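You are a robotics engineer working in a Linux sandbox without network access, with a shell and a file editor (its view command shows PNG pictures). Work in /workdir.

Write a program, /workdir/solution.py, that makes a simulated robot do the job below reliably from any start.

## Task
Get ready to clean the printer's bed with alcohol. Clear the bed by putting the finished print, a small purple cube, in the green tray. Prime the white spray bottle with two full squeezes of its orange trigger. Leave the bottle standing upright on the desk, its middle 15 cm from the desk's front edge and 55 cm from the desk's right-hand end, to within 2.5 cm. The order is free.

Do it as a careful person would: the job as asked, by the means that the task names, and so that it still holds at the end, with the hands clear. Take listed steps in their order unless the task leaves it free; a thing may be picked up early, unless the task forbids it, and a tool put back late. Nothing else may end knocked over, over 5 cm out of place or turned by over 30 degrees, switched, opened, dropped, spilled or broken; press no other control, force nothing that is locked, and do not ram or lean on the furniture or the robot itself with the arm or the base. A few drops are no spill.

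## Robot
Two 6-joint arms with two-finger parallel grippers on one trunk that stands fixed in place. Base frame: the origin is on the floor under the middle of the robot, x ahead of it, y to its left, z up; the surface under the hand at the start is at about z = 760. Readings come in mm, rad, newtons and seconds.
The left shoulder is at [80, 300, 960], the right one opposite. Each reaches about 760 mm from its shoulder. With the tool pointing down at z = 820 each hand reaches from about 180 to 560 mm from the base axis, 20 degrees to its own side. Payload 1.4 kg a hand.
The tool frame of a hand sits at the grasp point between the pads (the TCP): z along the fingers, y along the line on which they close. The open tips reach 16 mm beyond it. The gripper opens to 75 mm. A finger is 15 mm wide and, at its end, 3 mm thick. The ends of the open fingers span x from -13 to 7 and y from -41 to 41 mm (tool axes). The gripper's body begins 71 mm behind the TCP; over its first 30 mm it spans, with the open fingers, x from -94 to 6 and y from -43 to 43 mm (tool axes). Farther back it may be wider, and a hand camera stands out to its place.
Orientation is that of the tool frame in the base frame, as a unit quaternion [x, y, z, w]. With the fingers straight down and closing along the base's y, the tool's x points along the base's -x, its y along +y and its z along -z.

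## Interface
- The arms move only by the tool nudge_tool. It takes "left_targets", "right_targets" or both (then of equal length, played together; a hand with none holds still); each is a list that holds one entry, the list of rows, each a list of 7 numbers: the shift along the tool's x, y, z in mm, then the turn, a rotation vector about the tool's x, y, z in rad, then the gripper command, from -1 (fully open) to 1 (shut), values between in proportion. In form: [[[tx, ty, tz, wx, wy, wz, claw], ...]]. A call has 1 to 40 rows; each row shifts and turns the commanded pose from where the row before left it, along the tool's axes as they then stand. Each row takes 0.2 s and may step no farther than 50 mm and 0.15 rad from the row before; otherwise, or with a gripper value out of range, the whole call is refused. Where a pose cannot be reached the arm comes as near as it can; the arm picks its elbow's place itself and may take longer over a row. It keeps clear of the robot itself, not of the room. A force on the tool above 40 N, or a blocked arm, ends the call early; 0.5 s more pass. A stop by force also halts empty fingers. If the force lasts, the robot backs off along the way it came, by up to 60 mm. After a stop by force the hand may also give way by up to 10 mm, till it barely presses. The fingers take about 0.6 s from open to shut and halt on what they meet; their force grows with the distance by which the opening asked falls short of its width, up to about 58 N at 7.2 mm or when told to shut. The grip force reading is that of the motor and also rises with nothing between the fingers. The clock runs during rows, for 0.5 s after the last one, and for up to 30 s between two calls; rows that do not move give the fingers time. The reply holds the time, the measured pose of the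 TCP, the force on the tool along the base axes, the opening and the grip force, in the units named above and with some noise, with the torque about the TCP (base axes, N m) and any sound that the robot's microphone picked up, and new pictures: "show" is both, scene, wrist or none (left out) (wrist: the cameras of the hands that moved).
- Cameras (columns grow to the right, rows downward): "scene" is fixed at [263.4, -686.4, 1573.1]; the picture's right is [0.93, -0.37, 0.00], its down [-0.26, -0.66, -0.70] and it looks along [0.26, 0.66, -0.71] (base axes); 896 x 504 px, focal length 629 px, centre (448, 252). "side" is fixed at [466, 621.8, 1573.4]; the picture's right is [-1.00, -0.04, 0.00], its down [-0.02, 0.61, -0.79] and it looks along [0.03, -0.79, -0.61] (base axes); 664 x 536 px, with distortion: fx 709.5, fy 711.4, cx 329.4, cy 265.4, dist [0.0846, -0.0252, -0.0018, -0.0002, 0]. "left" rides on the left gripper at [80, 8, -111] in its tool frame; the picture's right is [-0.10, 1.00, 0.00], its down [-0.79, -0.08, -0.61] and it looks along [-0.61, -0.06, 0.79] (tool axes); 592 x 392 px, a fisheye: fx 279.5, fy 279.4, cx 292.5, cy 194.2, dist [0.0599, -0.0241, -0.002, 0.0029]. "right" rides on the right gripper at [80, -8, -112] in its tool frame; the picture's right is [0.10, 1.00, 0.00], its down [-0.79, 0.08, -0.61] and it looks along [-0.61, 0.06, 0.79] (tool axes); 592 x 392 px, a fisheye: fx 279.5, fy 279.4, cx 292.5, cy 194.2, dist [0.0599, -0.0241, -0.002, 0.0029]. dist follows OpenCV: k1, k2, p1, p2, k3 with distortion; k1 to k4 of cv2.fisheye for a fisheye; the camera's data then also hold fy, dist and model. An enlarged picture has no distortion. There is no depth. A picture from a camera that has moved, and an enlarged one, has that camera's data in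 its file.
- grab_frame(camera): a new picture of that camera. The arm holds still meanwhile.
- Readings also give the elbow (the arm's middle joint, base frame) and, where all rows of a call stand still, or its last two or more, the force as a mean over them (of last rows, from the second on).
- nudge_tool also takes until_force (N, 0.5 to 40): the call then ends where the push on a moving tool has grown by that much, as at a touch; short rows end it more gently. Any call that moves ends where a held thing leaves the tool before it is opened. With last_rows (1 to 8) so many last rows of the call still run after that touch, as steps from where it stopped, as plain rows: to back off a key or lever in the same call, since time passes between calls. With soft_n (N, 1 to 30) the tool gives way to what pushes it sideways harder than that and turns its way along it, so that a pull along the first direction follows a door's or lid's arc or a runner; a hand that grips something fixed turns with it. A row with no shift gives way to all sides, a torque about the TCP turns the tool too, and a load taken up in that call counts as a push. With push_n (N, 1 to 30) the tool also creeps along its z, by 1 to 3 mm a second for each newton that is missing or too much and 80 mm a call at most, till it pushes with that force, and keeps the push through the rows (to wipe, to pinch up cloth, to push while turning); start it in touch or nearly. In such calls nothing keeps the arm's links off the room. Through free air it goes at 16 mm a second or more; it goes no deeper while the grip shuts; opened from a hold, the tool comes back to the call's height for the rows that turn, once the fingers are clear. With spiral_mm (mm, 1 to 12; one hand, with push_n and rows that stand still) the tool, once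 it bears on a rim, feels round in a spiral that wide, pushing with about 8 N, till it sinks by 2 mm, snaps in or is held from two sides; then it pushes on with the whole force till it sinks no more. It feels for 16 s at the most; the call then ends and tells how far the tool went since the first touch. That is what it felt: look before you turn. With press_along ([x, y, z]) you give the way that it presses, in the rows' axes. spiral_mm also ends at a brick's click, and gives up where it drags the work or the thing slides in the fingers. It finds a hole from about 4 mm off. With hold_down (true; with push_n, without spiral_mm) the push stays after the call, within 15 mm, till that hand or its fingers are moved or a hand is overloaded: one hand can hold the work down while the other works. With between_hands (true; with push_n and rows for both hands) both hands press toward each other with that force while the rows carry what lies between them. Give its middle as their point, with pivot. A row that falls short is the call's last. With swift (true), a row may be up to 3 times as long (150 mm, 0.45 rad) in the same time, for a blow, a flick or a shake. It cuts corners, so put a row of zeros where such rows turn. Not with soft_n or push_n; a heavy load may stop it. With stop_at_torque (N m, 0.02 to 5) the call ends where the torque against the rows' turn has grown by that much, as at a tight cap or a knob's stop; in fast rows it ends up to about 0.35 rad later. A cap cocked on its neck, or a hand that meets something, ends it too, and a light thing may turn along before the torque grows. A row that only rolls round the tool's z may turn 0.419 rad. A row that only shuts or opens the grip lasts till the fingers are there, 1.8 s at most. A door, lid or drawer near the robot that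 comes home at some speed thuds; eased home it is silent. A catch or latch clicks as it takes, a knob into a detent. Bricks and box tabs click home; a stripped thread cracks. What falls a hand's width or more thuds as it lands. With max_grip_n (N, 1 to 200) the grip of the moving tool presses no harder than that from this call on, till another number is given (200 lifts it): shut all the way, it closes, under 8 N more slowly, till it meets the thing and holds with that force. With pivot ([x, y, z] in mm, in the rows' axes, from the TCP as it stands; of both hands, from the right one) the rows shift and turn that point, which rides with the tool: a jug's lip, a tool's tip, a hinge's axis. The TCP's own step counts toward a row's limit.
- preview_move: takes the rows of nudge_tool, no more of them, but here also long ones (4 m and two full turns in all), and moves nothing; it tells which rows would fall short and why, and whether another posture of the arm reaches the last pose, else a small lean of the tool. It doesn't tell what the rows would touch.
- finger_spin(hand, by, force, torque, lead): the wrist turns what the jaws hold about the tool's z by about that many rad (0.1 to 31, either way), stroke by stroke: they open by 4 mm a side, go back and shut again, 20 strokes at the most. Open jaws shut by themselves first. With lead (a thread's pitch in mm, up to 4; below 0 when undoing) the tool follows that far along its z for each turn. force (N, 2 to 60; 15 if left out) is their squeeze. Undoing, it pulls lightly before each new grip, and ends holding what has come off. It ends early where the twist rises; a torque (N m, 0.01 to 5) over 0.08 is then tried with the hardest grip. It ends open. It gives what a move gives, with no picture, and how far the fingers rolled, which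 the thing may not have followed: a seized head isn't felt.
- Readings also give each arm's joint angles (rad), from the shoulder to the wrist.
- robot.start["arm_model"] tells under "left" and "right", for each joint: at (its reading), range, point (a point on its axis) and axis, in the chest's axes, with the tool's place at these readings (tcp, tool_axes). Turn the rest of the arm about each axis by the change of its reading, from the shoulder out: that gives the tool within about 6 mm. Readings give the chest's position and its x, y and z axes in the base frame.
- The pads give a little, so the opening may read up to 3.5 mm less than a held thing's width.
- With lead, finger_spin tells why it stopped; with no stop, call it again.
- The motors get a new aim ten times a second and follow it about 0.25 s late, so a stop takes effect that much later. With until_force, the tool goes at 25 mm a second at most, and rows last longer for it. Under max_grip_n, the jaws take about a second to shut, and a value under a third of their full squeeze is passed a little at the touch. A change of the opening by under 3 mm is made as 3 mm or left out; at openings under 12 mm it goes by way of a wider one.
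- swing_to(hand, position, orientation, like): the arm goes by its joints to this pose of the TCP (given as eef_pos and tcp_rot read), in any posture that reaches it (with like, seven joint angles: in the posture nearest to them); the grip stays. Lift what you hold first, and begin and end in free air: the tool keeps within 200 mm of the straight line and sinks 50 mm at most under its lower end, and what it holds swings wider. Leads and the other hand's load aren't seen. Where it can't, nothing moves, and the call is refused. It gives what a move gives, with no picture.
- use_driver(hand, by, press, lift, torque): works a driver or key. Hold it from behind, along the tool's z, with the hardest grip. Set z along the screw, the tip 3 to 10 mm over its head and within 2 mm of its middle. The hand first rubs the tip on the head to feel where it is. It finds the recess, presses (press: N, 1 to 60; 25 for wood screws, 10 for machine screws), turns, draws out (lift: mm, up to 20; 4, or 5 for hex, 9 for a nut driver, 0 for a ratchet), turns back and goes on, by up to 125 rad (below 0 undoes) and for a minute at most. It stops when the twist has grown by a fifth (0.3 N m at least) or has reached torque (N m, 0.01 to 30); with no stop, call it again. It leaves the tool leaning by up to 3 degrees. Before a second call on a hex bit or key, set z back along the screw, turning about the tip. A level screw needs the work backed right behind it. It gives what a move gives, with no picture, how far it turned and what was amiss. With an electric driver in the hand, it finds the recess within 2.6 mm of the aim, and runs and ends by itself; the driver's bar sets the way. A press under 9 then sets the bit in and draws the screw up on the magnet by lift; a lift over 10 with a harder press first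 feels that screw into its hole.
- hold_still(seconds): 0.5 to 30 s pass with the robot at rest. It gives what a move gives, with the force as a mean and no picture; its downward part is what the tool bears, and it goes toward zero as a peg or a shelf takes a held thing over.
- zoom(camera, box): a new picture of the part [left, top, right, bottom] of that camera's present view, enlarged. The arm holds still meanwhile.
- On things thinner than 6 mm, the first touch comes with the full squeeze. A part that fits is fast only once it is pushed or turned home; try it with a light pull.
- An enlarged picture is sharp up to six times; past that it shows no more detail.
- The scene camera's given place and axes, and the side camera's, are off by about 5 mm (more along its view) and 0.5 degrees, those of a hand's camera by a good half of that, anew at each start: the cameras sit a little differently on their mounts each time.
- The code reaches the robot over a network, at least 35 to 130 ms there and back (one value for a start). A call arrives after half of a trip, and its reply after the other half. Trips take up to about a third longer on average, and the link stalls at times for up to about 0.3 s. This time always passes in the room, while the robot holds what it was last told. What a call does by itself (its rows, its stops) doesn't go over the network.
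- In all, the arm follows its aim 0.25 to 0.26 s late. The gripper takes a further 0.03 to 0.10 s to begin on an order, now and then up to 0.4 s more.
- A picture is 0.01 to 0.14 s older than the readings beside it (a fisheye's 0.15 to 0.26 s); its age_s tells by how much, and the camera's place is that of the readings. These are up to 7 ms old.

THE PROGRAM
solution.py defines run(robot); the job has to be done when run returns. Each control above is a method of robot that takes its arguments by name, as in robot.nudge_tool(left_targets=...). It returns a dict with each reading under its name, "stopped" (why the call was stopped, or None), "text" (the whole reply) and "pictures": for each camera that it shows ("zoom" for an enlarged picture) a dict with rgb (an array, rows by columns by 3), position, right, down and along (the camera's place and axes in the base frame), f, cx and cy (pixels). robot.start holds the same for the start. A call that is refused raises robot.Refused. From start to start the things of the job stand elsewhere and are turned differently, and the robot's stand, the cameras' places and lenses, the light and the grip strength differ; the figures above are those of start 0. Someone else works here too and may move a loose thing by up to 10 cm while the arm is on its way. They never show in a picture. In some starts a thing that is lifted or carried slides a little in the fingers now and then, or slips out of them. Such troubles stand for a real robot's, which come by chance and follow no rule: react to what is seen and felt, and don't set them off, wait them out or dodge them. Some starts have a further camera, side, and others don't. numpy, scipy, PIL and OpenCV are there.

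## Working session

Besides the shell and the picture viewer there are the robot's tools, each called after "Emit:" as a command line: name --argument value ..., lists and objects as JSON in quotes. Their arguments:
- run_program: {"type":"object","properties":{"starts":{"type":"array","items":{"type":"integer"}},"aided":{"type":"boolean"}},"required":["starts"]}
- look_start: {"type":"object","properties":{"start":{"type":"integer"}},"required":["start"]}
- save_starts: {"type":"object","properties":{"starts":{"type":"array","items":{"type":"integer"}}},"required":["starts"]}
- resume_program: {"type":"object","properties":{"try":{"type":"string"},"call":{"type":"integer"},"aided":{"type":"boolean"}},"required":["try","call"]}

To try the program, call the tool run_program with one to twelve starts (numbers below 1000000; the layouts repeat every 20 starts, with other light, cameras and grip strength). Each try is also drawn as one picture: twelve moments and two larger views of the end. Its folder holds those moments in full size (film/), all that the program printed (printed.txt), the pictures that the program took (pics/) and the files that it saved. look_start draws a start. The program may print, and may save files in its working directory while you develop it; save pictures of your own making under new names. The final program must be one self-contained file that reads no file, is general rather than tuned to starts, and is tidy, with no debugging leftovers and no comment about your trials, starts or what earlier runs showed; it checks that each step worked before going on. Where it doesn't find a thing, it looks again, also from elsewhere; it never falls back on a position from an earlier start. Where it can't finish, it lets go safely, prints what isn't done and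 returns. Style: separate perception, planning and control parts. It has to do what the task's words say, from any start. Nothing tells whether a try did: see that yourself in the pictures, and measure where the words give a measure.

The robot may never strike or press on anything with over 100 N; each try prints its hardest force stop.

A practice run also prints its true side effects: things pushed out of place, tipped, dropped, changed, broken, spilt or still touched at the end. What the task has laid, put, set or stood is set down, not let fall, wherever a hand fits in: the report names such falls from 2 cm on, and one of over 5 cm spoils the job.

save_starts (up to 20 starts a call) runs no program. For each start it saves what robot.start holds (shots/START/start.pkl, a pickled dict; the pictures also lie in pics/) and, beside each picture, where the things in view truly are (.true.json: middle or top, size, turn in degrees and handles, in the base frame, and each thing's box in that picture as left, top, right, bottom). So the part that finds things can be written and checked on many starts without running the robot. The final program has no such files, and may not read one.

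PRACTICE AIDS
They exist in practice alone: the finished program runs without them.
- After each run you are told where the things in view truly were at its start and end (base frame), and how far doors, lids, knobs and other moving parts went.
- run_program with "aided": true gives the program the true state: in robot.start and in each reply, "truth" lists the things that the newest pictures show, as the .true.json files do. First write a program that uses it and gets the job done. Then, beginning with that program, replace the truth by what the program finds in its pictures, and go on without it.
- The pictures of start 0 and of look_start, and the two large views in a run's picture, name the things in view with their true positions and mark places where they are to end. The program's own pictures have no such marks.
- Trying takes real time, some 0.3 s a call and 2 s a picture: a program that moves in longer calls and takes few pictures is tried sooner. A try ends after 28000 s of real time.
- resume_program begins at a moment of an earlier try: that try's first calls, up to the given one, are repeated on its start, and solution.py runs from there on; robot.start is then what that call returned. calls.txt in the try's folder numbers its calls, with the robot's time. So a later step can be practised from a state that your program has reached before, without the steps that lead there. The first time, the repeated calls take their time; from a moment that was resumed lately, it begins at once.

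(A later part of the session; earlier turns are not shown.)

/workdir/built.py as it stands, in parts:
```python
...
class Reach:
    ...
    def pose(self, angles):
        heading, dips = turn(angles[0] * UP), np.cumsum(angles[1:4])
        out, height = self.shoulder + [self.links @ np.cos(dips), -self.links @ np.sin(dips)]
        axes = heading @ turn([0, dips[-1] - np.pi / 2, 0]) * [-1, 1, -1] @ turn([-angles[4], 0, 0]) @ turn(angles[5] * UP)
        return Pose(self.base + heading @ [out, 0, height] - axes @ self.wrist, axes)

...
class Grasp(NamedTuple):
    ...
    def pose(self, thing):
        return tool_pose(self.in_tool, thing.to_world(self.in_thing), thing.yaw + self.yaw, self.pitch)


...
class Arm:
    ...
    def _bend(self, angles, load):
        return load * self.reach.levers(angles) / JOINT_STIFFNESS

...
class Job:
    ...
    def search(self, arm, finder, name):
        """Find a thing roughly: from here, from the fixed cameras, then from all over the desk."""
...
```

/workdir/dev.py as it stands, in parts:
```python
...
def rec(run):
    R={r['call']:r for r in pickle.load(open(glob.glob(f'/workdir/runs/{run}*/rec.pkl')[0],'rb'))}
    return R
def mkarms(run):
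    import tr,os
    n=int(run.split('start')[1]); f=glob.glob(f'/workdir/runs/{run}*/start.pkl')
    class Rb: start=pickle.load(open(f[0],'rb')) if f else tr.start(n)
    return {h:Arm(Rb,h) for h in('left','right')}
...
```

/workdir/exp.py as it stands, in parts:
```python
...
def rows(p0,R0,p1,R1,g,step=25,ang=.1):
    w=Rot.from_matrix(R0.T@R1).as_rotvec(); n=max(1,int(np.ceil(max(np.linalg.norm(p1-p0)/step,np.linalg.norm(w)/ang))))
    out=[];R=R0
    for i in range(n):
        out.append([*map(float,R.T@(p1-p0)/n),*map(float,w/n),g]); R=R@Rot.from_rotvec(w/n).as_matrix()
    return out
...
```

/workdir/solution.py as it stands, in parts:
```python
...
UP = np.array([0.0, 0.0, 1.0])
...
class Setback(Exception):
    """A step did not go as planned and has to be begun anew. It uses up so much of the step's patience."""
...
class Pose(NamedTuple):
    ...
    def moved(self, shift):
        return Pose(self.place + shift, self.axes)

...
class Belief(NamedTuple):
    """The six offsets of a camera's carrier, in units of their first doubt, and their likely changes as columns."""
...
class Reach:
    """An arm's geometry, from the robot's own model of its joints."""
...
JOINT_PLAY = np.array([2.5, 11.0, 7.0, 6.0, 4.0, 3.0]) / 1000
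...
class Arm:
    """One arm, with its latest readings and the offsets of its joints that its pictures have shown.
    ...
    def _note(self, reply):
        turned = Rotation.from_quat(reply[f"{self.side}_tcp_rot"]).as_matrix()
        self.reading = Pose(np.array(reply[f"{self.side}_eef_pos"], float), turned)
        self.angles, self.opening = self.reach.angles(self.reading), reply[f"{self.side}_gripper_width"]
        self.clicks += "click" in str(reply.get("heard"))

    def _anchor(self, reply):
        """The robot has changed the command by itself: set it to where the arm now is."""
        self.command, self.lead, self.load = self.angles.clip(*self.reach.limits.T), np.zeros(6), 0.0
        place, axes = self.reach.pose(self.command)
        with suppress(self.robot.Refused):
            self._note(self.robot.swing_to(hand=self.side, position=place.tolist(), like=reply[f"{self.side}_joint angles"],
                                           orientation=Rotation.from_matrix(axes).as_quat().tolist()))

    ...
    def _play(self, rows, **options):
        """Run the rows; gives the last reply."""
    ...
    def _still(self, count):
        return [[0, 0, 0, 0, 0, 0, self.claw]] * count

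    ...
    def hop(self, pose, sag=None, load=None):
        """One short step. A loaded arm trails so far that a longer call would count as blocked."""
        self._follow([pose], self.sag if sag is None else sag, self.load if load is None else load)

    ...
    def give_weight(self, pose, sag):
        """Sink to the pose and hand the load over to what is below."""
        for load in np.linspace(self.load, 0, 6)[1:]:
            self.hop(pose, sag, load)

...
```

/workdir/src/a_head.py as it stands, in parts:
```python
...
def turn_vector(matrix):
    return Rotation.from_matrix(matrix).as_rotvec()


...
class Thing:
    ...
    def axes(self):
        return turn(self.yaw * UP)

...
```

Emit:
run_program --starts '[0,7,20,22,37,33]' --aided true

```text
start 0: the program ran to its end; ended at 308 s after 197 calls; force stops 0; side effects: none; picture: runs/019_start0/film.png
truly, at the start (base frame, mm): test cube middle [661.0, -180.0, 918.0], turned 6.0 degrees; finished parts tray middle [531.0, -306.0, 775.0], turned -169.0 degrees; alcohol spray trigger middle [682.0, 42.0, 940.0], turned to -0.0 degrees (shut 0.0, open 20.0); alcohol spray middle [682.0, 73.0, 872.0], turned 90.0 degrees; oak desk middle [796.0, 395.0, 380.0], turned -90.0 degrees; printed gear middle [484.0, -363.0, 767.0], turned -129.0 degrees; printed bracket middle [514.0, -261.0, 782.0], turned -157.0 degrees; test cube middle [562.0, -296.0, 774.0], turned -152.0 degrees; printed gear middle [569.0, -356.0, 767.0], turned -149.0 degrees; printed bracket middle [579.0, -245.0, 782.0], turned -169.0 degrees; test cube middle [598.0, -296.0, 774.0], turned -169.0 degrees; printed gear middle [612.0, -344.0, 767.0], turned -169.0 degrees; front right levelling wheel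 middle [680.0, -285.0, 875.0], turned to -0.0 degrees (shut -1080.0, open 1080.0); printed bracket middle [695.0, 290.0, 778.0], turned -66.0 degrees; front left levelling wheel middle [680.0, -113.0, 875.0], turned to -0.0 degrees (shut -1080.0, open 1080.0); test cube middle [710.0, 408.0, 770.0], turned -39.0 degrees
truly, at the end (base frame, mm): test cube middle [467.0, -297.0, 774.0], turned 11.0 degrees; finished parts tray middle [531.0, -306.0, 775.0], turned -169.0 degrees; alcohol spray trigger middle [520.0, 7.0, 940.0], turned to -0.0 degrees (shut 0.0, open 20.0); alcohol spray middle [524.0, 38.0, 872.0], turned 82.0 degrees; oak desk middle [796.0, 395.0, 380.0], turned -90.0 degrees; printed bracket middle [514.0, -261.0, 782.0], turned -157.0 degrees; printed gear middle [484.0, -363.0, 767.0], turned -129.0 degrees; test cube middle [562.0, -296.0, 774.0], turned -152.0 degrees; printed bracket middle [579.0, -245.0, 782.0], turned -169.0 degrees; test cube middle [598.0, -296.0, 774.0], turned -169.0 degrees; front left levelling wheel middle [680.0, -113.0, 875.0], turned to -0.0 degrees (shut -1080.0, open 1080.0); printed gear middle [569.0, -356.0, 767.0], turned -149.0 degrees; front right levelling wheel middle [680.0, -285.0, 875.0], turned to -0.0 degrees (shut -1080.0, open 1080.0); printed gear middle [612.0, -344.0, 767.0], turned -169.0 degrees; build sheet middle [762.0, -199.0, 907.0], turned -90.0 degrees; print bed middle [765.0, -199.0, 896.0], slid to 110.0 (shut -50.0, open 110.0)
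truly, parts that move: alcohol spray trigger turns from 0 (shut) to 20 (open) degrees: -0 at the start, -0 to 20 on the way, -0 at the end; front right levelling wheel turns from -1080 (shut) to 1080 (open) degrees: -0 at the start, -0 to -0 on the way, -0 at the end; front left levelling wheel turns from -1080 (shut) to 1080 (open) degrees: -0 at the start, -0 to -0 on the way, -0 at the end; print bed slides from -50 (shut) to 110 (open) mm: 110 at the start, 110 to 110 on the way, 110 at the end; printer start button slides from 0 (shut) to 2 (open) mm: -0 at the start, -0 to -0 on the way, -0 at the end; menu knob turns from 0 (shut) to 280 (open) degrees: 0 at the start, 0 to 0 on the way, 0 at the end; rear left levelling wheel turns from -1080 (shut) to 1080 (open) degrees: -0 at the start, -0 to -0 on the way, -0 at the end; left hot end fan turns from 0 (shut) to 360 (open) degrees: 0 at the start, 0 to 0 on the way, 0 at the end
Setback: the left arm was stopped in row 1 (left hand): the arm was blocked; the commanded pose is now the measured one.
Setback: the left arm was stopped in row 1 (left hand): the arm was blocked; the commanded pose is now the measured one.
The job is done.

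start 7: the program ran to its end; ended at 181 s after 118 calls; force stops 0; side effects: none; picture: runs/019_start7/film.png
truly, at the start (base frame, mm): test cube middle [621.0, -213.0, 918.0], turned 126.0 degrees; finished parts tray middle [520.0, -205.0, 775.0], turned -22.0 degrees; alcohol spray trigger middle [486.0, 56.0, 940.0], turned to -0.0 degrees (shut 0.0, open 20.0); alcohol spray middle [486.0, 87.0, 872.0], turned 90.0 degrees; oak desk middle [746.0, 345.0, 380.0], turned -90.0 degrees; printed bracket middle [447.0, -230.0, 782.0], turned -22.0 degrees; printed bracket middle [510.0, -252.0, 782.0], turned -10.0 degrees; test cube middle [458.0, -177.0, 774.0], turned -22.0 degrees; test cube middle [489.0, -197.0, 774.0], turned -5.0 degrees; printed gear middle [472.0, -129.0, 767.0], turned -22.0 degrees; printed gear middle [515.0, -143.0, 767.0], turned -2.0 degrees; front right levelling wheel middle [630.0, -335.0, 875.0], turned to -0.0 degrees (shut -1080.0, open 1080.0); printed gear middle [590.0, -183.0, 767.0], turned 18.0 degrees; front left levelling wheel middle [630.0, -163.0, 875.0], turned to -0.0 degrees (shut -1080.0, open 1080.0); printed bracket middle [645.0, 240.0, 778.0], turned -66.0 degrees; test cube middle [660.0, 358.0, 770.0], turned -39.0 degrees
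truly, at the end (base frame, mm): test cube middle [539.0, -201.0, 774.0], turned 161.0 degrees; finished parts tray middle [520.0, -205.0, 775.0], turned -22.0 degrees; alcohol spray trigger middle [475.0, -43.0, 940.0], turned to -0.0 degrees (shut 0.0, open 20.0); alcohol spray middle [477.0, -12.0, 872.0], turned 86.0 degrees; oak desk middle [746.0, 345.0, 380.0], turned -90.0 degrees; printed bracket middle [447.0, -230.0, 782.0], turned -22.0 degrees; test cube middle [458.0, -177.0, 774.0], turned -22.0 degrees; test cube middle [489.0, -197.0, 774.0], turned -5.0 degrees; printed bracket middle [510.0, -252.0, 782.0], turned -10.0 degrees; printed gear middle [472.0, -129.0, 767.0], turned -22.0 degrees; printed gear middle [515.0, -143.0, 767.0], turned -2.0 degrees; front left levelling wheel middle [630.0, -163.0, 875.0], turned to 0.0 degrees (shut -1080.0, open 1080.0); front right levelling wheel middle [630.0, -335.0, 875.0], turned to 0.0 degrees (shut -1080.0, open 1080.0); printed gear middle [590.0, -183.0, 767.0], turned 18.0 degrees; printed bracket middle [645.0, 240.0, 778.0], turned -66.0 degrees; build sheet middle [712.0, -249.0, 907.0], turned -90.0 degrees
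truly, parts that move: alcohol spray trigger turns from 0 (shut) to 20 (open) degrees: -0 at the start, -0 to 20 on the way, -0 at the end; front right levelling wheel turns from -1080 (shut) to 1080 (open) degrees: -0 at the start, -0 to -0 on the way, 0 at the end; front left levelling wheel turns from -1080 (shut) to 1080 (open) degrees: -0 at the start, -0 to -0 on the way, 0 at the end; print bed slides from -50 (shut) to 110 (open) mm: 110 at the start, 110 to 110 on the way, 110 at the end; printer start button slides from 0 (shut) to 2 (open) mm: -0 at the start, -0 to -0 on the way, -0 at the end; menu knob turns from 0 (shut) to 280 (open) degrees: 0 at the start, 0 to 0 on the way, 0 at the end; light bar switch turns from -13 (shut) to 13 (open) degrees: 13 at the start, 13 to 13 on the way, 13 at the end; printer gantry slides from -26 (shut) to 160 (open) mm: 160 at the start, 160 to 160 on the way, 160 at the end
Setback: the cube has moved as the hand came near.
The job is done.

start 20: the program ran to its end; ended at 257 s after 166 calls; force stops 0; side effects: none; picture: runs/019_start20/film.png
truly, at the start (base frame, mm): test cube middle [661.0, -180.0, 918.0], turned 6.0 degrees; finished parts tray middle [531.0, -306.0, 775.0], turned -169.0 degrees; alcohol spray trigger middle [682.0, 42.0, 940.0], turned to -0.0 degrees (shut 0.0, open 20.0); alcohol spray middle [682.0, 73.0, 872.0], turned 90.0 degrees; oak desk middle [796.0, 395.0, 380.0], turned -90.0 degrees; printed gear middle [484.0, -363.0, 767.0], turned -129.0 degrees; printed bracket middle [514.0, -261.0, 782.0], turned -157.0 degrees; test cube middle [562.0, -296.0, 774.0], turned -152.0 degrees; printed gear middle [569.0, -356.0, 767.0], turned -149.0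 degrees; printed bracket middle [579.0, -245.0, 782.0], turned -169.0 degrees; test cube middle [598.0, -296.0, 774.0], turned -169.0 degrees; printed gear middle [612.0, -344.0, 767.0], turned -169.0 degrees; front right levelling wheel middle [680.0, -285.0, 875.0], turned to -0.0 degrees (shut -1080.0, open 1080.0); printed bracket middle [695.0, 290.0, 778.0], turned -66.0 degrees; front left levelling wheel middle [680.0, -113.0, 875.0], turned to -0.0 degrees (shut -1080.0, open 1080.0); test cube middle [710.0, 408.0, 770.0], turned -39.0 degrees
truly, at the end (base frame, mm): test cube middle [469.0, -299.0, 774.0], turned 11.0 degrees; finished parts tray middle [531.0, -306.0, 775.0], turned -169.0 degrees; alcohol spray trigger middle [521.0, 12.0, 940.0], turned to -0.0 degrees (shut 0.0, open 20.0); alcohol spray middle [524.0, 43.0, 872.0], turned 84.0 degrees; oak desk middle [796.0, 395.0, 380.0], turned -90.0 degrees; printed bracket middle [514.0, -261.0, 782.0], turned -157.0 degrees; printed gear middle [484.0, -363.0, 767.0], turned -129.0 degrees; test cube middle [562.0, -296.0, 774.0], turned -152.0 degrees; printed bracket middle [579.0, -245.0, 782.0], turned -169.0 degrees; test cube middle [598.0, -296.0, 774.0], turned -169.0 degrees; front left levelling wheel middle [680.0, -113.0, 875.0], turned to -0.0 degrees (shut -1080.0, open 1080.0); printed gear middle [569.0, -356.0, 767.0], turned -149.0 degrees; front right levelling wheel middle [680.0, -285.0, 875.0], turned to -0.0 degrees (shut -1080.0, open 1080.0); printed gear middle [612.0, -344.0, 767.0], turned -169.0 degrees; build sheet middle [762.0, -199.0, 907.0], turned -90.0 degrees; print bed middle [765.0, -199.0, 896.0], slid to 110.0 (shut -50.0, open 110.0)
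truly, parts that move: alcohol spray trigger turns from 0 (shut) to 20 (open) degrees: -0 at the start, -0 to 20 on the way, -0 at the end; front right levelling wheel turns from -1080 (shut) to 1080 (open) degrees: -0 at the start, -0 to -0 on the way, -0 at the end; front left levelling wheel turns from -1080 (shut) to 1080 (open) degrees: -0 at the start, -0 to -0 on the way, -0 at the end; print bed slides from -50 (shut) to 110 (open) mm: 110 at the start, 110 to 110 on the way, 110 at the end; menu knob turns from 0 (shut) to 280 (open) degrees: 0 at the start, 0 to 0 on the way, 0 at the end; rear left levelling wheel turns from -1080 (shut) to 1080 (open) degrees: -0 at the start, -0 to -0 on the way, -0 at the end; left hot end fan turns from 0 (shut) to 360 (open) degrees: 0 at the start, 0 to 0 on the way, 0 at the end; left print head slides from 0 (shut) to 290 (open) mm: -0 at the start, -0 to -0 on the way, -0 at the end
Setback: the left arm was stopped in row 1 (left hand): the arm was blocked; the commanded pose is now the measured one.
Setback: the left arm was stopped in row 1 (left hand): the arm was blocked; the commanded pose is now the measured one.
The job is done.

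start 22: the program ran to its end; ended at 170 s after 114 calls; force stops 0; side effects: none; picture: runs/019_start22/film.png
truly, at the start (base frame, mm): test cube middle [665.0, -107.0, 918.0], turned 127.0 degrees; finished parts tray middle [543.0, -275.0, 775.0], turned 83.0 degrees; alcohol spray trigger middle [599.0, 227.0, 940.0], turned to -0.0 degrees (shut 0.0, open 20.0); alcohol spray middle [599.0, 258.0, 872.0], turned 90.0 degrees; oak desk middle [796.0, 395.0, 380.0], turned -90.0 degrees; printed gear middle [484.0, -296.0, 767.0], turned 103.0 degrees; printed gear middle [483.0, -341.0, 767.0], turned 83.0 degrees; test cube middle [532.0, -342.0, 774.0], turned 83.0 degrees; printed gear middle [503.0, -213.0, 767.0], turned 123.0 degrees; test cube middle [543.0, -307.0, 774.0], turned 100.0 degrees; printed bracket middle [587.0, -339.0, 782.0], turned 83.0 degrees; printed bracket middle [591.0, -273.0, 782.0], turned 95.0 degrees; front right levelling wheel middle [680.0, -285.0, 875.0], turned to -0.0 degrees (shut -1080.0, open 1080.0); printed bracket middle [695.0, 290.0, 778.0], turned -66.0 degrees; front left levelling wheel middle [680.0, -113.0, 875.0], turned to -0.0 degrees (shut -1080.0, open 1080.0); test cube middle [710.0, 408.0, 770.0], turned -39.0 degrees
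truly, at the end (base frame, mm): test cube middle [561.0, -217.0, 774.0], turned 90.0 degrees; finished parts tray middle [543.0, -275.0, 775.0], turned 83.0 degrees; alcohol spray trigger middle [521.0, 0.0, 940.0], turned to -0.0 degrees (shut 0.0, open 20.0); alcohol spray middle [521.0, 30.0, 872.0], turned 89.0 degrees; oak desk middle [796.0, 395.0, 380.0], turned -90.0 degrees; printed gear middle [503.0, -213.0, 767.0], turned 123.0 degrees; printed gear middle [484.0, -296.0, 767.0], turned 103.0 degrees; printed gear middle [483.0, -341.0, 767.0], turned 83.0 degrees; test cube middle [543.0, -307.0, 774.0], turned 100.0 degrees; test cube middle [532.0, -342.0, 774.0], turned 83.0 degrees; printed bracket middle [591.0, -273.0, 782.0], turned 95.0 degrees; front left levelling wheel middle [680.0, -113.0, 875.0], turned to -0.0 degrees (shut -1080.0, open 1080.0); printed bracket middle [587.0, -339.0, 782.0], turned 83.0 degrees; front right levelling wheel middle [680.0, -285.0, 875.0], turned to -0.0 degrees (shut -1080.0, open 1080.0); build sheet middle [761.0, -199.0, 907.0], turned -90.0 degrees; print bed middle [765.0, -199.0, 896.0], slid to 110.0 (shut -50.0, open 110.0)
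truly, parts that move: alcohol spray trigger turns from 0 (shut) to 20 (open) degrees: -0 at the start, -0 to 20 on the way, -0 at the end; front right levelling wheel turns from -1080 (shut) to 1080 (open) degrees: -0 at the start, -0 to -0 on the way, -0 at the end; front left levelling wheel turns from -1080 (shut) to 1080 (open) degrees: -0 at the start, -0 to -0 on the way, -0 at the end; print bed slides from -50 (shut) to 110 (open) mm: 110 at the start, 110 to 110 on the way, 110 at the end; printer start button slides from 0 (shut) to 2 (open) mm: -0 at the start, -0 to -0 on the way, -0 at the end; menu knob turns from 0 (shut) to 280 (open) degrees: 0 at the start, 0 to 0 on the way, 0 at the end; left hot end fan turns from 0 (shut) to 360 (open) degrees: 0 at the start, 0 to 0 on the way, 0 at the end; rear left levelling wheel turns from -1080 (shut) to 1080 (open) degrees: -0 at the start, -0 to -0 on the way, -0 at the end
The job is done.

start 37: the program ran to its end; ended at 183 s after 117 calls; force stops 0; side effects: none; picture: runs/019_start37/film.png
truly, at the start (base frame, mm): test cube middle [681.0, -171.0, 918.0], turned 3.0 degrees; finished parts tray middle [476.0, -195.0, 775.0], turned 30.0 degrees; alcohol spray trigger middle [616.0, 8.0, 940.0], turned to -0.0 degrees (shut 0.0, open 20.0); alcohol spray middle [616.0, 39.0, 872.0], turned 90.0 degrees; oak desk middle [796.0, 345.0, 380.0], turned -90.0 degrees; printed bracket middle [452.0, -268.0, 782.0], turned 30.0 degrees; test cube middle [416.0, -227.0, 774.0], turned 30.0 degrees; test cube middle [450.0, -215.0, 774.0], turned 47.0 degrees; printed gear middle [387.0, -187.0, 767.0], turned 30.0 degrees; printed bracket middle [507.0, -231.0, 782.0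], turned 42.0 degrees; printed gear middle [424.0, -161.0, 767.0], turned 50.0 degrees; printed gear middle [501.0, -126.0, 767.0], turned 70.0 degrees; front right levelling wheel middle [680.0, -335.0, 875.0], turned to -0.0 degrees (shut -1080.0, open 1080.0); front left levelling wheel middle [680.0, -163.0, 875.0], turned to -0.0 degrees (shut -1080.0, open 1080.0); printed bracket middle [695.0, 240.0, 778.0], turned -66.0 degrees; test cube middle [710.0, 358.0, 770.0], turned -39.0 degrees
truly, at the end (base frame, mm): test cube middle [537.0, -180.0, 774.0], turned 63.0 degrees; finished parts tray middle [476.0, -195.0, 775.0], turned 30.0 degrees; alcohol spray trigger middle [527.0, -45.0, 940.0], turned to -0.0 degrees (shut 0.0, open 20.0); alcohol spray middle [530.0, -15.0, 872.0], turned 85.0 degrees; oak desk middle [796.0, 345.0, 380.0], turned -90.0 degrees; test cube middle [416.0, -227.0, 774.0], turned 30.0 degrees; printed gear middle [387.0, -187.0, 767.0], turned 30.0 degrees; printed bracket middle [452.0, -268.0, 782.0], turned 30.0 degrees; test cube middle [450.0, -215.0, 774.0], turned 47.0 degrees; printed gear middle [424.0, -161.0, 767.0], turned 50.0 degrees; printed bracket middle [507.0, -231.0, 782.0], turned 42.0 degrees; printed gear middle [501.0, -126.0, 767.0], turned 70.0 degrees; front left levelling wheel middle [680.0, -163.0, 875.0], turned to 0.0 degrees (shut -1080.0, open 1080.0); front right levelling wheel middle [680.0, -335.0, 875.0], turned to 0.0 degrees (shut -1080.0, open 1080.0); build sheet middle [762.0, -249.0, 907.0], turned -90.0 degrees; print bed middle [765.0, -249.0, 896.0], slid to 110.0 (shut -50.0, open 110.0)
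truly, parts that move: alcohol spray trigger turns from 0 (shut) to 20 (open) degrees: -0 at the start, -0 to 20 on the way, -0 at the end; front right levelling wheel turns from -1080 (shut) to 1080 (open) degrees: -0 at the start, -0 to -0 on the way, 0 at the end; front left levelling wheel turns from -1080 (shut) to 1080 (open) degrees: -0 at the start, -0 to -0 on the way, 0 at the end; print bed slides from -50 (shut) to 110 (open) mm: 110 at the start, 110 to 110 on the way, 110 at the end; printer start button slides from 0 (shut) to 2 (open) mm: -0 at the start, -0 to -0 on the way, -0 at the end; menu knob turns from 0 (shut) to 280 (open) degrees: 0 at the start, 0 to 0 on the way, 0 at the end; left hot end fan turns from 0 (shut) to 360 (open) degrees: 0 at the start, 0 to 0 on the way, 0 at the end; printer power switch turns from -13 (shut) to 13 (open) degrees: 13 at the start, 13 to 13 on the way, 13 at the end
Setback: the cube has moved as the hand came near.
The job is done.

start 33: the program ran to its end; ended at 443 s after 282 calls; force stops 0; side effects: none; picture: runs/019_start33/film.png
truly, at the start (base frame, mm): test cube middle [667.0, -142.0, 918.0], turned -150.0 degrees; finished parts tray middle [484.0, -304.0, 775.0], turned -138.0 degrees; alcohol spray trigger middle [636.0, 100.0, 940.0], turned to -0.0 degrees (shut 0.0, open 20.0); alcohol spray middle [636.0, 131.0, 872.0], turned 90.0 degrees; oak desk middle [796.0, 395.0, 380.0], turned -90.0 degrees; printed bracket middle [446.0, -275.0, 782.0], turned -126.0 degrees; test cube middle [505.0, -280.0, 774.0], turned -121.0 degrees; printed gear middle [473.0, -377.0, 767.0], turned -98.0 degrees; printed bracket middle [493.0, -227.0, 782.0], turned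 -138.0 degrees; test cube middle [536.0, -260.0, 774.0], turned -138.0 degrees; printed gear middle [542.0, -327.0, 767.0], turned -118.0 degrees; printed gear middle [573.0, -293.0, 767.0], turned -138.0 degrees; front right levelling wheel middle [680.0, -285.0, 875.0], turned to -0.0 degrees (shut -1080.0, open 1080.0); printed bracket middle [695.0, 290.0, 778.0], turned -66.0 degrees; front left levelling wheel middle [680.0, -113.0, 875.0], turned to -0.0 degrees (shut -1080.0, open 1080.0); test cube middle [710.0, 408.0, 770.0], turned -39.0 degrees
truly, at the end (base frame, mm): test cube middle [418.0, -326.0, 774.0], turned -136.0 degrees; finished parts tray middle [484.0, -304.0, 775.0], turned -138.0 degrees; alcohol spray trigger middle [614.0, 100.0, 940.0], turned to -0.0 degrees (shut 0.0, open 20.0); alcohol spray middle [618.0, 130.0, 872.0], turned 84.0 degrees; oak desk middle [796.0, 395.0, 380.0], turned -90.0 degrees; printed bracket middle [446.0, -275.0, 782.0], turned -126.0 degrees; printed bracket middle [493.0, -227.0, 782.0], turned -138.0 degrees; test cube middle [505.0, -280.0, 774.0], turned -121.0 degrees; test cube middle [536.0, -260.0, 774.0], turned -138.0 degrees; printed gear middle [473.0, -377.0, 767.0], turned -98.0 degrees; printed gear middle [542.0, -327.0, 767.0], turned -118.0 degrees; printed gear middle [573.0, -293.0, 767.0], turned -138.0 degrees; front left levelling wheel middle [680.0, -113.0, 875.0], turned to 0.0 degrees (shut -1080.0, open 1080.0); front right levelling wheel middle [680.0, -285.0, 875.0], turned to 0.0 degrees (shut -1080.0, open 1080.0); build sheet middle [762.0, -199.0, 907.0], turned -90.0 degrees; print bed middle [765.0, -199.0, 896.0], slid to 110.0 (shut -50.0, open 110.0)
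truly, parts that move: alcohol spray trigger turns from 0 (shut) to 20 (open) degrees: -0 at the start, -0 to 20 on the way, -0 at the end; front right levelling wheel turns from -1080 (shut) to 1080 (open) degrees: -0 at the start, -0 to -0 on the way, 0 at the end; front left levelling wheel turns from -1080 (shut) to 1080 (open) degrees: -0 at the start, -0 to -0 on the way, 0 at the end; print bed slides from -50 (shut) to 110 (open) mm: 110 at the start, 110 to 110 on the way, 110 at the end; menu knob turns from 0 (shut) to 280 (open) degrees: 0 at the start, 0 to 0 on the way, 0 at the end; rear left levelling wheel turns from -1080 (shut) to 1080 (open) degrees: -0 at the start, -0 to -0 on the way, 0 at the end; light bar switch turns from -13 (shut) to 13 (open) degrees: 13 at the start, 13 to 13 on the way, 13 at the end; left hot end fan turns from 0 (shut) to 360 (open) degrees: 0 at the start, 0 to 0 on the way, 0 at the end
Setback: the left arm was stopped in row 1 (left hand): the arm was blocked; the commanded pose is now the measured one.
Setback: the left arm was stopped in row 1 (left hand): the arm was blocked; the commanded pose is now the measured one.
Setback: the left arm was stopped in row 1 (left hand): the arm was blocked; the commanded pose is now the measured one.
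Setback: the left arm was stopped in row 1 (left hand): the arm was blocked; the commanded pose is now the measured one.
Setback: the left arm was stopped in row 1 (left hand): the arm was blocked; the commanded pose is now the measured one.
Setback: the left arm was stopped in row 1 (left hand): the arm was blocked; the commanded pose is now the measured one.
Setback: the left arm was stopped in row 1 (left hand): the arm was blocked; the commanded pose is now the measured one.
Setback: the left arm was stopped in row 1 (left hand): the arm was blocked; the commanded pose is now the measured one.
Not done: the bottle does not stand in its place.
```

```bash
cd /workdir; cat > t44.py <<'EOF'
from dev import *
import re,sys
for run in sys.argv[1:]:
    JL=pickle.load(open(f'runs/{run}/jl.pkl','rb')); arms=mkarms(run); A=arms['left']; R=rec(run)
    L=open(f'runs/{run}/dbg.txt').read().split('\n'); k=0; last=None; rows=[]
    for l in L:
        m=re.match(r'  (\d+) (\S+) l n(\d+) d\((\S+) (\S+) (\S+)\)',l)
        if m:
            last=m
            if 'blocked' in l: rows.append((int(m[1]),'STOP d(%s %s %s) dt %.1f'%(m[4],m[5],m[6],R[int(m[1])]['t']-R[int(m[1])-1]['t'])))
        if l.startswith('        miss'):
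            j=JL[k]; k+=1; mm=re.search(r'L(\S+)',l)
            if mm and j[0]=='left':
                load=float(mm[1]); ang=j[4]; cmd=ang+j[2]+j[3]+A._bend(ang,load); a,b=A.reach.pose(ang),A.reach.pose(cmd); n=int(last[1])
                prog=np.array(R[n]['left_eef_pos'])-R[n-1]['left_eef_pos']
                rows.append((n,'L%.1f lead %.0f mm %.3f rad joints %s d(%s %s %s) prog %.1f F%s dt %.1f'%(load,np.linalg.norm(a.place-b.place),np.linalg.norm(turn_vector(a.axes.T@b.axes)),(1000*(cmd-ang)).round(),last[4],last[5],last[6],np.linalg.norm(prog),np.round(R[n]['left_wrist_force']),R[n]['t']-R[n-1]['t'])))
    print('##',run)
    for r in rows[:int(__import__('os').environ.get('N',26))]: print(*r)
EOF
N=20 python t44.py 019_start33; N=30 python t44.py 019_start20; N=12 python t44.py 019_start37 019_start22
```

```text
## 019_start33
78 L2.5 lead 44 mm 0.113 rad joints [  2. -38. -22. -52.  -5.  -4.] d(7 -3 50) prog 3.3 F[-2. -0. -5.] dt 1.0
79 L3.2 lead 55 mm 0.148 rad joints [  2. -43. -26. -78.  -8.  -2.] d(2 -1 11) prog 0.5 F[ 0. -0. -7.] dt 0.8
80 L3.9 lead 63 mm 0.172 rad joints [  1. -46. -31. -95.  -4.  -4.] d(2 -1 8) prog 0.9 F[  3.  -2. -11.] dt 0.8
81 L4.6 lead 71 mm 0.197 rad joints [   1.  -50.  -34. -113.   -4.   -4.] d(2 -0 8) prog 0.5 F[  2.  -2. -10.] dt 0.8
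82 STOP d(2 -0 8) dt 1.4
105 L2.5 lead 44 mm 0.113 rad joints [  2. -38. -21. -54.  -3.   5.] d(8 -2 53) prog 3.2 F[ 0. -0. -8.] dt 1.1
106 L3.2 lead 48 mm 0.134 rad joints [  1. -41. -13. -81.  -1.   6.] d(-1 0 6) prog 0.6 F[ 7. -3. -9.] dt 0.8
107 L3.9 lead 56 mm 0.159 rad joints [ -0. -46. -16. -99.  -0.   5.] d(2 -0 8) prog 1.0 F[ 2. -2. -7.] dt 0.8
108 L4.6 lead 64 mm 0.184 rad joints [  -1.  -49.  -19. -117.    4.    5.] d(1 -2 8) prog 2.2 F[  4.  -1. -10.] dt 0.8
109 STOP d(2 -2 8) dt 1.4
132 L2.5 lead 44 mm 0.105 rad joints [  6. -43. -23. -38. -10.  -5.] d(7 -1 51) prog 3.5 F[ 0. -0. -7.] dt 1.0
133 L3.2 lead 52 mm 0.137 rad joints [  6. -43. -26. -67. -11.  -3.] d(2 -1 8) prog 0.3 F[-3.  1. -7.] dt 0.8
134 L3.9 lead 59 mm 0.161 rad joints [  4. -46. -29. -87.  -6.   1.] d(2 -0 8) prog 1.1 F[ 1. -1. -8.] dt 0.8
135 L4.6 lead 70 mm 0.199 rad joints [   7.  -50.  -32. -117.  -12.   -2.] d(3 0 11) prog 0.6 F[ -0.  -1. -10.] dt 0.8
136 STOP d(2 -1 8) dt 1.3
160 L2.5 lead 44 mm 0.103 rad joints [  2. -44. -23. -36.  -5.   2.] d(6 -1 51) prog 3.6 F[ 2. -2. -8.] dt 1.0
161 L3.2 lead 52 mm 0.140 rad joints [  3. -40. -25. -75.  -4.   7.] d(2 0 8) prog 0.6 F[ 0. -1. -7.] dt 0.8
162 STOP d(3 -1 11) dt 1.3
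185 L2.5 lead 44 mm 0.109 rad joints [  2. -46. -18. -44.  -6.  -6.] d(6 -3 51) prog 3.4 F[-2. -1. -5.] dt 1.1
186 L3.2 lead 53 mm 0.144 rad joints [  2. -44. -23. -74.  -4.  -8.] d(2 -1 9) prog 0.6 F[-0. -0. -6.] dt 0.8
## 019_start20
75 L2.5 lead 47 mm 0.101 rad joints [  4. -45. -25. -32.  -7.   4.] d(7 -2 54) prog 3.5 F[ 3. -1. -7.] dt 1.0
76 L3.2 lead 56 mm 0.132 rad joints [  5. -48. -25. -61.  -8.   4.] d(2 -1 9) prog 0.5 F[-0.  0. -7.] dt 0.8
77 L3.9 lead 59 mm 0.147 rad joints [  4. -53. -16. -77.  -3.  -2.] d(-1 0 3) prog 0.5 F[ 4. -2. -4.] dt 0.9
78 L4.6 lead 67 mm 0.172 rad joints [  3. -57. -20. -93.  -5.  -5.] d(2 -1 9) prog 1.2 F[ 3. -2. -7.] dt 0.7
79 L5.3 lead 75 mm 0.198 rad joints [   2.  -61.  -23. -113.   -1.   -3.] d(2 -0 9) prog 0.7 F[ 4. -3. -8.] dt 0.8
80 L6.0 lead 82 mm 0.219 rad joints [  -1.  -64.  -27. -126.    6.   -5.] d(1 -3 9) prog 2.3 F[  9.  -5. -10.] dt 0.8
81 STOP d(2 -1 9) dt 1.2
104 L2.5 lead 45 mm 0.100 rad joints [  1. -46. -17. -35.   3.  -5.] d(7 -3 53) prog 3.7 F[ 0.  0. -7.] dt 0.9
105 L3.2 lead 47 mm 0.113 rad joints [  1. -49.  -7. -55.   3.  -4.] d(-1 1 3) prog 0.3 F[ 6. -3. -7.] dt 0.8
106 L3.9 lead 56 mm 0.145 rad joints [  2. -49. -14. -80.   4.  -6.] d(2 -1 9) prog 1.0 F[ 2. -1. -6.] dt 0.7
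107 L4.6 lead 63 mm 0.167 rad joints [  2. -55. -17. -93.   9.  -6.] d(2 1 8) prog 1.0 F[ 6. -2. -7.] dt 0.7
108 STOP d(3 -3 12) dt 1.3
132 L2.5 lead 46 mm 0.102 rad joints [  6. -44. -21. -37.  -6.   1.] d(7 -2 54) prog 3.6 F[-1.  1. -8.] dt 1.0
133 L3.2 lead 48 mm 0.119 rad joints [  4. -46. -10. -61.  -3.  -5.] d(-1 0 3) prog 0.5 F[ 4. -2. -8.] dt 0.7
134 L3.9 lead 57 mm 0.146 rad joints [  5. -50. -14. -80.  -6.  -5.] d(2 -1 9) prog 0.6 F[ 3. -2. -7.] dt 0.8
135 L4.6 lead 65 mm 0.171 rad joints [  3. -54. -18. -97.  -1.  -5.] d(2 -1 9) prog 0.6 F[ 2. -2. -8.] dt 0.7
136 L5.3 lead 73 mm 0.193 rad joints [   4.  -59.  -23. -109.   -1.   -5.] d(2 -0 9) prog 0.6 F[ 3. -2. -9.] dt 0.8
137 L6.0 lead 80 mm 0.215 rad joints [   1.  -60.  -27. -127.    4.   -5.] d(1 -4 9) prog 3.1 F[ 4. -1. -9.] dt 0.8
138 L6.0 lead 74 mm 0.201 rad joints [   1.  -57.  -22. -120.    2.   -6.] d(0 -0 9) prog 14.9 F[ 6. -3. -8.] dt 0.7
139 L6.0 lead 77 mm 0.215 rad joints [  -3.  -60.  -22. -132.    6.   -3.] d(-14 -2 -3) prog 16.1 F[ 7. -3. -9.] dt 0.7
140 L6.0 lead 73 mm 0.213 rad joints [  -0.  -52.  -23. -137.    6.   -3.] d(-13 -5 3) prog 16.6 F[ 7. -4. -9.] dt 0.8
141 L6.0 lead 75 mm 0.214 rad joints [  -3.  -54.  -28. -131.    8.   -3.] d(-12 -1 -2) prog 13.2 F[ 6. -2. -7.] dt 0.7
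142 L6.0 lead 71 mm 0.212 rad joints [   0.  -54.  -17. -140.    4.   -3.] d(-12 -4 3) prog 13.2 F[ 5. -3. -7.] dt 0.8
143 L6.0 lead 70 mm 0.209 rad joints [  -6.  -56.  -18. -133.   13.   -2.] d(-14 -1 -1) prog 13.2 F[ 8. -2. -9.] dt 0.7
144 L6.0 lead 68 mm 0.207 rad joints [  -2.  -54.  -16. -134.    9.   -4.] d(-14 -5 1) prog 16.0 F[ 6. -4. -8.] dt 0.8
145 L6.0 lead 67 mm 0.210 rad joints [  -5.  -51.  -17. -140.   11.   -3.] d(-12 -1 -1) prog 11.8 F[ 6. -2. -8.] dt 0.8
146 L6.0 lead 65 mm 0.204 rad joints [  -3.  -52.  -19. -131.   12.   -5.] d(-13 -4 1) prog 14.2 F[ 6. -4. -9.] dt 0.7
147 L6.0 lead 63 mm 0.195 rad joints [  -5.  -49.  -23. -122.   13.   -0.] d(-12 -2 -0) prog 12.1 F[  4.  -1. -10.] dt 0.8
148 L6.0 lead 61 mm 0.191 rad joints [  -6.  -48.  -26. -117.   13.   -1.] d(-13 -4 -1) prog 13.4 F[  6.  -4. -10.] dt 0.7
149 L6.0 lead 59 mm 0.191 rad joints [  -6.  -49.  -21. -120.   16.   -1.] d(-12 -3 -0) prog 12.2 F[ 4. -3. -8.] dt 0.8
## 019_start37
87 L2.5 lead 43 mm 0.101 rad joints [  5. -47. -15. -38.  -6.  -3.] d(8 -3 49) prog 2.4 F[ 2. -1. -4.] dt 1.0
88 L3.2 lead 51 mm 0.134 rad joints [  5. -46. -19. -65.  -0.  -8.] d(3 0 9) prog 1.6 F[ 5. -3. -9.] dt 0.8
89 L3.9 lead 59 mm 0.162 rad joints [  3. -49. -24. -86.   3.  -7.] d(2 -1 8) prog 1.0 F[ 1. -2. -8.] dt 0.8
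90 L4.6 lead 67 mm 0.182 rad joints [  0. -54. -29. -97.   4.  -4.] d(0 -5 8) prog 2.2 F[ 4. -2. -8.] dt 0.8
91 L5.3 lead 73 mm 0.205 rad joints [  -1.  -55.  -28. -120.    7.   -2.] d(2 -1 7) prog 1.6 F[ 3. -1. -9.] dt 0.7
92 L6.0 lead 78 mm 0.221 rad joints [   2.  -57.  -32. -130.    1.   -3.] d(2 -2 9) prog 4.3 F[-4.  3. -6.] dt 0.8
93 L6.0 lead 73 mm 0.198 rad joints [  -1.  -58.  -33. -107.    8.   -0.] d(0 0 9) prog 12.9 F[-1.  0. -9.] dt 0.8
94 L6.0 lead 66 mm 0.187 rad joints [  -5.  -59.  -17. -107.   15.   -7.] d(-16 -4 -11) prog 14.3 F[ 3. -1. -8.] dt 0.8
95 L6.0 lead 70 mm 0.207 rad joints [  -4.  -57.  -21. -124.   17.   -9.] d(-11 -7 3) prog 14.4 F[ 5. -3. -7.] dt 0.8
96 L6.0 lead 68 mm 0.202 rad joints [  -1.  -57.  -21. -118.    6.  -10.] d(-10 -7 2) prog 12.1 F[ 8. -5. -9.] dt 0.8
97 L6.0 lead 66 mm 0.198 rad joints [  -3.  -54.  -19. -122.   10.   -4.] d(-11 -6 -1) prog 11.6 F[ 1. -1. -6.] dt 0.7
98 L6.0 lead 66 mm 0.198 rad joints [  -4.  -56.  -16. -128.   13.    5.] d(-12 -6 -1) prog 13.2 F[ 4. -3. -6.] dt 0.8
## 019_start22
76 L2.5 lead 45 mm 0.117 rad joints [ -3. -43. -22. -52.   5.  -4.] d(10 -0 48) prog 3.1 F[ 2. -0. -8.] dt 1.0
77 L3.2 lead 55 mm 0.155 rad joints [ -2. -45. -25. -85.   3.  -3.] d(3 0 10) prog 0.7 F[ 1.  0. -9.] dt 0.7
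78 L3.9 lead 62 mm 0.183 rad joints [  -3.  -46.  -27. -110.    4.   -3.] d(3 -2 7) prog 1.0 F[ 0. -1. -7.] dt 0.8
79 L4.6 lead 70 mm 0.205 rad joints [  -3.  -50.  -32. -123.   10.   -3.] d(3 2 8) prog 1.2 F[-1. -0. -9.] dt 0.8
80 L5.3 lead 73 mm 0.218 rad joints [  -7.  -48.  -33. -136.   12.   -3.] d(2 -4 7) prog 5.3 F[-0. -0. -7.] dt 0.7
81 L5.3 lead 69 mm 0.206 rad joints [  -5.  -47.  -32. -127.    6.   -4.] d(1 1 6) prog 9.4 F[  0.  -0. -10.] dt 0.8
82 L5.3 lead 64 mm 0.197 rad joints [  -4.  -52.  -13. -131.    4.   -6.] d(-8 -13 -3) prog 14.4 F[ 5. -1. -7.] dt 0.8
83 L5.3 lead 66 mm 0.200 rad joints [  -4.  -56.  -17. -126.   11.   -5.] d(-6 -12 -0) prog 14.9 F[  6.  -1. -11.] dt 0.7
84 L5.3 lead 61 mm 0.187 rad joints [  -5.  -50.  -15. -122.   12.   -1.] d(-5 -12 -1) prog 12.9 F[ 5.  1. -8.] dt 0.8
85 L5.3 lead 63 mm 0.202 rad joints [   3.  -48.   -9. -144.   -1.    1.] d(-4 -14 2) prog 16.7 F[  4.  -1. -10.] dt 0.8
86 L5.3 lead 62 mm 0.199 rad joints [  -1.  -49.   -9. -142.    4.    0.] d(-5 -11 -1) prog 10.4 F[ 5. -1. -7.] dt 0.7
87 L5.3 lead 60 mm 0.192 rad joints [  -2.  -48.  -12. -132.    8.   -2.] d(-5 -14 -1) prog 14.5 F[  4.  -0. -10.] dt 0.9
```

```bash
cd /workdir && grep -n "G40\|'max_grip_n': 40" runs/019_start33/dbg.txt | head -2 | cut -c1-150; cat > x1.py <<'EOF'

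def run(robot):
    arm = Arm(robot, "left") if "left" in robot.start["pictures"] else None
EOF
cat src/[a-d]*.py > solution.py; cat >> solution.py <<'EOF'

import pickle
def run(robot):
    log = open('dbg.txt', 'w', buffering=1)
    P = lambda *a: print(*a, file=log)
    P(list(robot.start))
    st = pickle.load(open('/workdir/runs/019_start33/start.pkl', 'rb')) if 'arm_model' not in robot.start else robot.start
    arm = Arm.__new__(Arm)
    arm.robot, arm.side = robot, 'left'
    arm.reach = Reach(st["arm_model"]['left'], np.array(st["chest position"]))
    arm.belief, arm.mount, arm.claw, arm.clicks, arm.modes = Belief(), None, 1.0, 0, np.eye(6)
    arm._note(robot.start); arm._anchor(robot.start)
    start = arm.pose; sag = np.zeros(6)
    def state(tag):
        c = arm.reach.pose(arm.command)
        P('   ', tag, 'dz %.1f lead %.0f w %.1f' % (arm.pose.place[2] - start.place[2], np.linalg.norm(c.place - arm.reading.place), arm.opening))
    def trial(name, f):
        P(name)
        try: f()
        except Setback as e: P('    STOP', str(e)[:50])
        try: arm.give_weight(start, sag)
        except Setback as e: P('    STOP in give', str(e)[:50])
    def direct(L):
        arm.hop(start.moved(10 * UP), sag, L); state('up')
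    def still(L, n, rows):
        direct(L)
        for i in range(n): arm._play(arm._still(rows))
        state('still done')
    def tiny(L, n, d):
        direct(L)
        for i in range(n):
            arm._play([[d * (-1) ** i, 0, 0, 0, 0, 0, 1]]); print(i, end=' ', file=log)
        state('tiny done')
    for k in range(3): trial('direct 6.5', lambda: direct(6.5))
    trial('still 4.6', lambda: still(4.6, 6, 1))
    trial('still 4.6 long', lambda: still(4.6, 2, 10))
    for L in 2.0, 2.7, 3.4, 4.1, 4.8, 6.5: trial(f'tiny {L}', lambda: tiny(L, 10, 1.0))
    for L in 3.4, 4.8, 6.5: trial(f'small {L}', lambda: tiny(L, 10, 6.0))
    for k in range(3): trial('direct 5.5', lambda: direct(5.5))
EOF
```

```text
175:  77 134.6 l n3 d(0 0 0) -> (619.6 132.4 923.6) y-11 p1 F(-3 -0 2) w31.2 g32.2 {'max_grip_n': 40.0} 
239:  104 177.8 l n3 d(0 0 0) -> (619.0 132.4 924.7) y-11 p1 F(-4 0 0) w31.9 g35.6 {'max_grip_n': 40.0} 
```

Emit:
resume_program --try "019_start33" --call 77

```text
start 33: the program ran to its end; ended at 285 s after 170 calls; force stops 0; side effects: spray is still touched; picture: runs/020_start33/film.png
truly, at the start (base frame, mm): test cube middle [667.0, -142.0, 918.0], turned -150.0 degrees; finished parts tray middle [484.0, -304.0, 775.0], turned -138.0 degrees; alcohol spray trigger middle [636.0, 100.0, 940.0], turned to -0.0 degrees (shut 0.0, open 20.0); alcohol spray middle [636.0, 131.0, 872.0], turned 90.0 degrees; oak desk middle [796.0, 395.0, 380.0], turned -90.0 degrees; printed bracket middle [446.0, -275.0, 782.0], turned -126.0 degrees; test cube middle [505.0, -280.0, 774.0], turned -121.0 degrees; printed gear middle [473.0, -377.0, 767.0], turned -98.0 degrees; printed bracket middle [493.0, -227.0, 782.0],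 turned -138.0 degrees; test cube middle [536.0, -260.0, 774.0], turned -138.0 degrees; printed gear middle [542.0, -327.0, 767.0], turned -118.0 degrees; printed gear middle [573.0, -293.0, 767.0], turned -138.0 degrees; front right levelling wheel middle [680.0, -285.0, 875.0], turned to -0.0 degrees (shut -1080.0, open 1080.0); printed bracket middle [695.0, 290.0, 778.0], turned -66.0 degrees; front left levelling wheel middle [680.0, -113.0, 875.0], turned to -0.0 degrees (shut -1080.0, open 1080.0); test cube middle [710.0, 408.0, 770.0], turned -39.0 degrees
truly, at the end (base frame, mm): test cube middle [418.0, -326.0, 774.0], turned -136.0 degrees; finished parts tray middle [484.0, -304.0, 775.0], turned -138.0 degrees; alcohol spray trigger middle [633.0, 92.0, 941.0], turned to -0.0 degrees (shut 0.0, open 20.0); alcohol spray middle [621.0, 123.0, 874.0], turned 82.0 degrees; oak desk middle [796.0, 395.0, 380.0], turned -90.0 degrees; printed bracket middle [695.0, 290.0, 778.0], turned -66.0 degrees; menu knob middle [779.0, -50.0, 865.0], turned to 0.0 degrees (shut 0.0, open 280.0); front left levelling wheel middle [680.0, -113.0, 875.0], turned to 0.0 degrees (shut -1080.0, open 1080.0); light bar switch middle [792.0, -32.0, 803.0], turned to 13.0 degrees (shut -13.0, open 13.0); printed bracket middle [446.0, -275.0, 782.0], turned -126.0 degrees; printer power switch middle [832.0, -32.0, 803.0], turned to 13.0 degrees (shut -13.0, open 13.0); printed bracket middle [493.0, -227.0, 782.0], turned -138.0 degrees; failed print middle [790.0, 345.0, 767.0], turned -90.0 degrees; left hot end fan middle [777.0, 0.0, 1130.0], turned to 0.0 degrees (shut 0.0, open 360.0); test cube middle [505.0, -280.0, 774.0], turned -121.0 degrees; test cube middle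 [710.0, 408.0, 770.0], turned -39.0 degrees
truly, parts that move: alcohol spray trigger turns from 0 (shut) to 20 (open) degrees: -0 at the start, -0 to 20 on the way, -0 at the end; front right levelling wheel turns from -1080 (shut) to 1080 (open) degrees: -0 at the start, -0 to -0 on the way, 0 at the end; front left levelling wheel turns from -1080 (shut) to 1080 (open) degrees: -0 at the start, -0 to -0 on the way, 0 at the end; print bed slides from -50 (shut) to 110 (open) mm: 110 at the start, 110 to 110 on the way, 110 at the end; menu knob turns from 0 (shut) to 280 (open) degrees: 0 at the start, 0 to 0 on the way, 0 at the end; rear left levelling wheel turns from -1080 (shut) to 1080 (open) degrees: -0 at the start, -0 to -0 on the way, 0 at the end; light bar switch turns from -13 (shut) to 13 (open) degrees: 13 at the start, 13 to 13 on the way, 13 at the end; left hot end fan turns from 0 (shut) to 360 (open) degrees: 0 at the start, 0 to 0 on the way, 0 at the end
```

```bash
cd /workdir && cat $(ls -d runs/020*)/dbg.txt | cut -c1-600
```

```text
['stopped', 'text', 't', 'left_eef_pos', 'left_tcp_rot', 'left_wrist_force', 'left_mean force', 'left_torque', 'left_gripper_width', 'left_gripper_force', 'left_joint angles', 'left_elbow', 'right_eef_pos', 'right_tcp_rot', 'right_wrist_force', 'right_mean force', 'right_torque', 'right_gripper_width', 'right_gripper_force', 'right_joint angles', 'right_elbow', "left joints allow a turn about the tool's z of", 'chest position', 'chest axes', 'pictures', 'arm_model']
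direct 6.5
    STOP the left arm was stopped in row 3 (left hand): the
direct 6.5
    up dz 13.8 lead 82 w 30.8
    STOP in give the left arm was stopped in row 1 (left hand): the
direct 6.5
    STOP the left arm was stopped in row 3 (left hand): the
still 4.6
    up dz 3.8 lead 69 w 30.8
    still done dz 4.1 lead 69 w 30.8
still 4.6 long
    STOP the left arm was stopped in row 2 (left hand): the
tiny 2.0
    up dz 2.3 lead 40 w 30.8
0 1 2 3 4 5 6 7 8 9     tiny done dz 2.0 lead 40 w 30.8
tiny 2.7
    up dz 3.3 lead 47 w 30.8
0 1 2 3 4 5 6 7 8 9     tiny done dz 2.6 lead 48 w 30.8
tiny 3.4
    up dz 3.4 lead 55 w 30.8
0 1 2 3 4 5 6 7 8 9     tiny done dz 3.2 lead 55 w 30.8
tiny 4.1
    up dz 3.5 lead 63 w 30.8
0 1 2 3 4 5 6 7 8 9     tiny done dz 3.4 lead 64 w 30.8
tiny 4.8
    up dz 4.5 lead 71 w 30.8
0 1 2 3 4     STOP the left arm was stopped in row 1 (left hand): the
tiny 6.5
    STOP the left arm was stopped in row 3 (left hand): the
small 3.4
    up dz 2.7 lead 56 w 30.8
0 1 2 3 4 5     STOP the left arm was stopped in row 1 (left hand): the
small 4.8
    up dz 3.8 lead 68 w 30.8
    STOP the left arm was stopped in row 1 (left hand): the
small 6.5
    STOP the left arm was stopped in row 3 (left hand): the
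direct 5.5
    STOP the left arm was stopped in row 2 (left hand): the
direct 5.5
    up dz 5.2 lead 79 w 29.3
direct 5.5
    STOP the left arm was stopped in row 2 (left hand): the
```

```bash
cd /workdir && python - <<'EOF'
s=open('solution.py').read()
s=s[:s.index("    for k in range(3): trial('direct 6.5'")]+'''
    def ramp(L):
        for l in np.arange(2.5, L, 0.7).tolist() + [L]:
            swing(start.moved(10 * UP), l)
    def swing(pose, load):
        angles = arm.reach.angles(pose)
        arm.lead = JOINT_PLAY * np.sign(angles - arm.angles); arm.load = load
        arm.command = angles + arm.lead + arm._bend(angles, load)
        p = arm.reach.pose(arm.command); t0 = last[0]['t']
        r = robot.swing_to(hand='left', position=p.place.tolist(), orientation=Rotation.from_matrix(p.axes).as_quat().tolist(), like=last[0]['left_joint angles'])
        arm._note(r); last[0] = r
        state('swing L%.1f dt %.1f F%s %s' % (load, r['t'] - t0, r['left_wrist_force'], r['stopped']))
        if r['stopped']: arm._anchor(r); raise Setback(r['stopped'])
    last = [robot.start]
    def down():
        for l in 4, 2, 0: swing(start, l)
    def wiggle(L, n, d, **opt):
        ramp(L)
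        for i in range(n):
            r = arm._play([[d * (-1) ** i, 0, 0, 0, 0, 0, 1]], **opt); print(i, r['left_wrist_force'], end=' ', file=log)
        state('wiggle done')
    def trial(name, f):
        P(name)
        try: f()
        except Setback as e: P('    STOP', str(e)[:90])
        except robot.Refused as e: P('    REFUSED', e)
        try: down()
        except Setback as e: P('    STOP in down', str(e)[:90])
    def swings(L, n):
        ramp(L)
        for i in range(n): swing(start.moved((10 + 3 * (-1) ** i) * UP), L)
    trial('swing 5', lambda: swings(5.0, 8))
    trial('swing 6.5', lambda: swings(6.5, 6))
    trial('plain', lambda: wiggle(5.0, 12, 4.0))
    trial('soft', lambda: wiggle(5.0, 12, 4.0, soft_n=30))
    trial('until', lambda: wiggle(5.0, 12, 4.0, until_force=40))
    trial('swift', lambda: wiggle(5.0, 12, 4.0, swift=True))
    trial('still', lambda: wiggle(5.0, 12, 0.0))
'''
open('solution.py','w').write(s)
EOF
```

```text
(no output)
```

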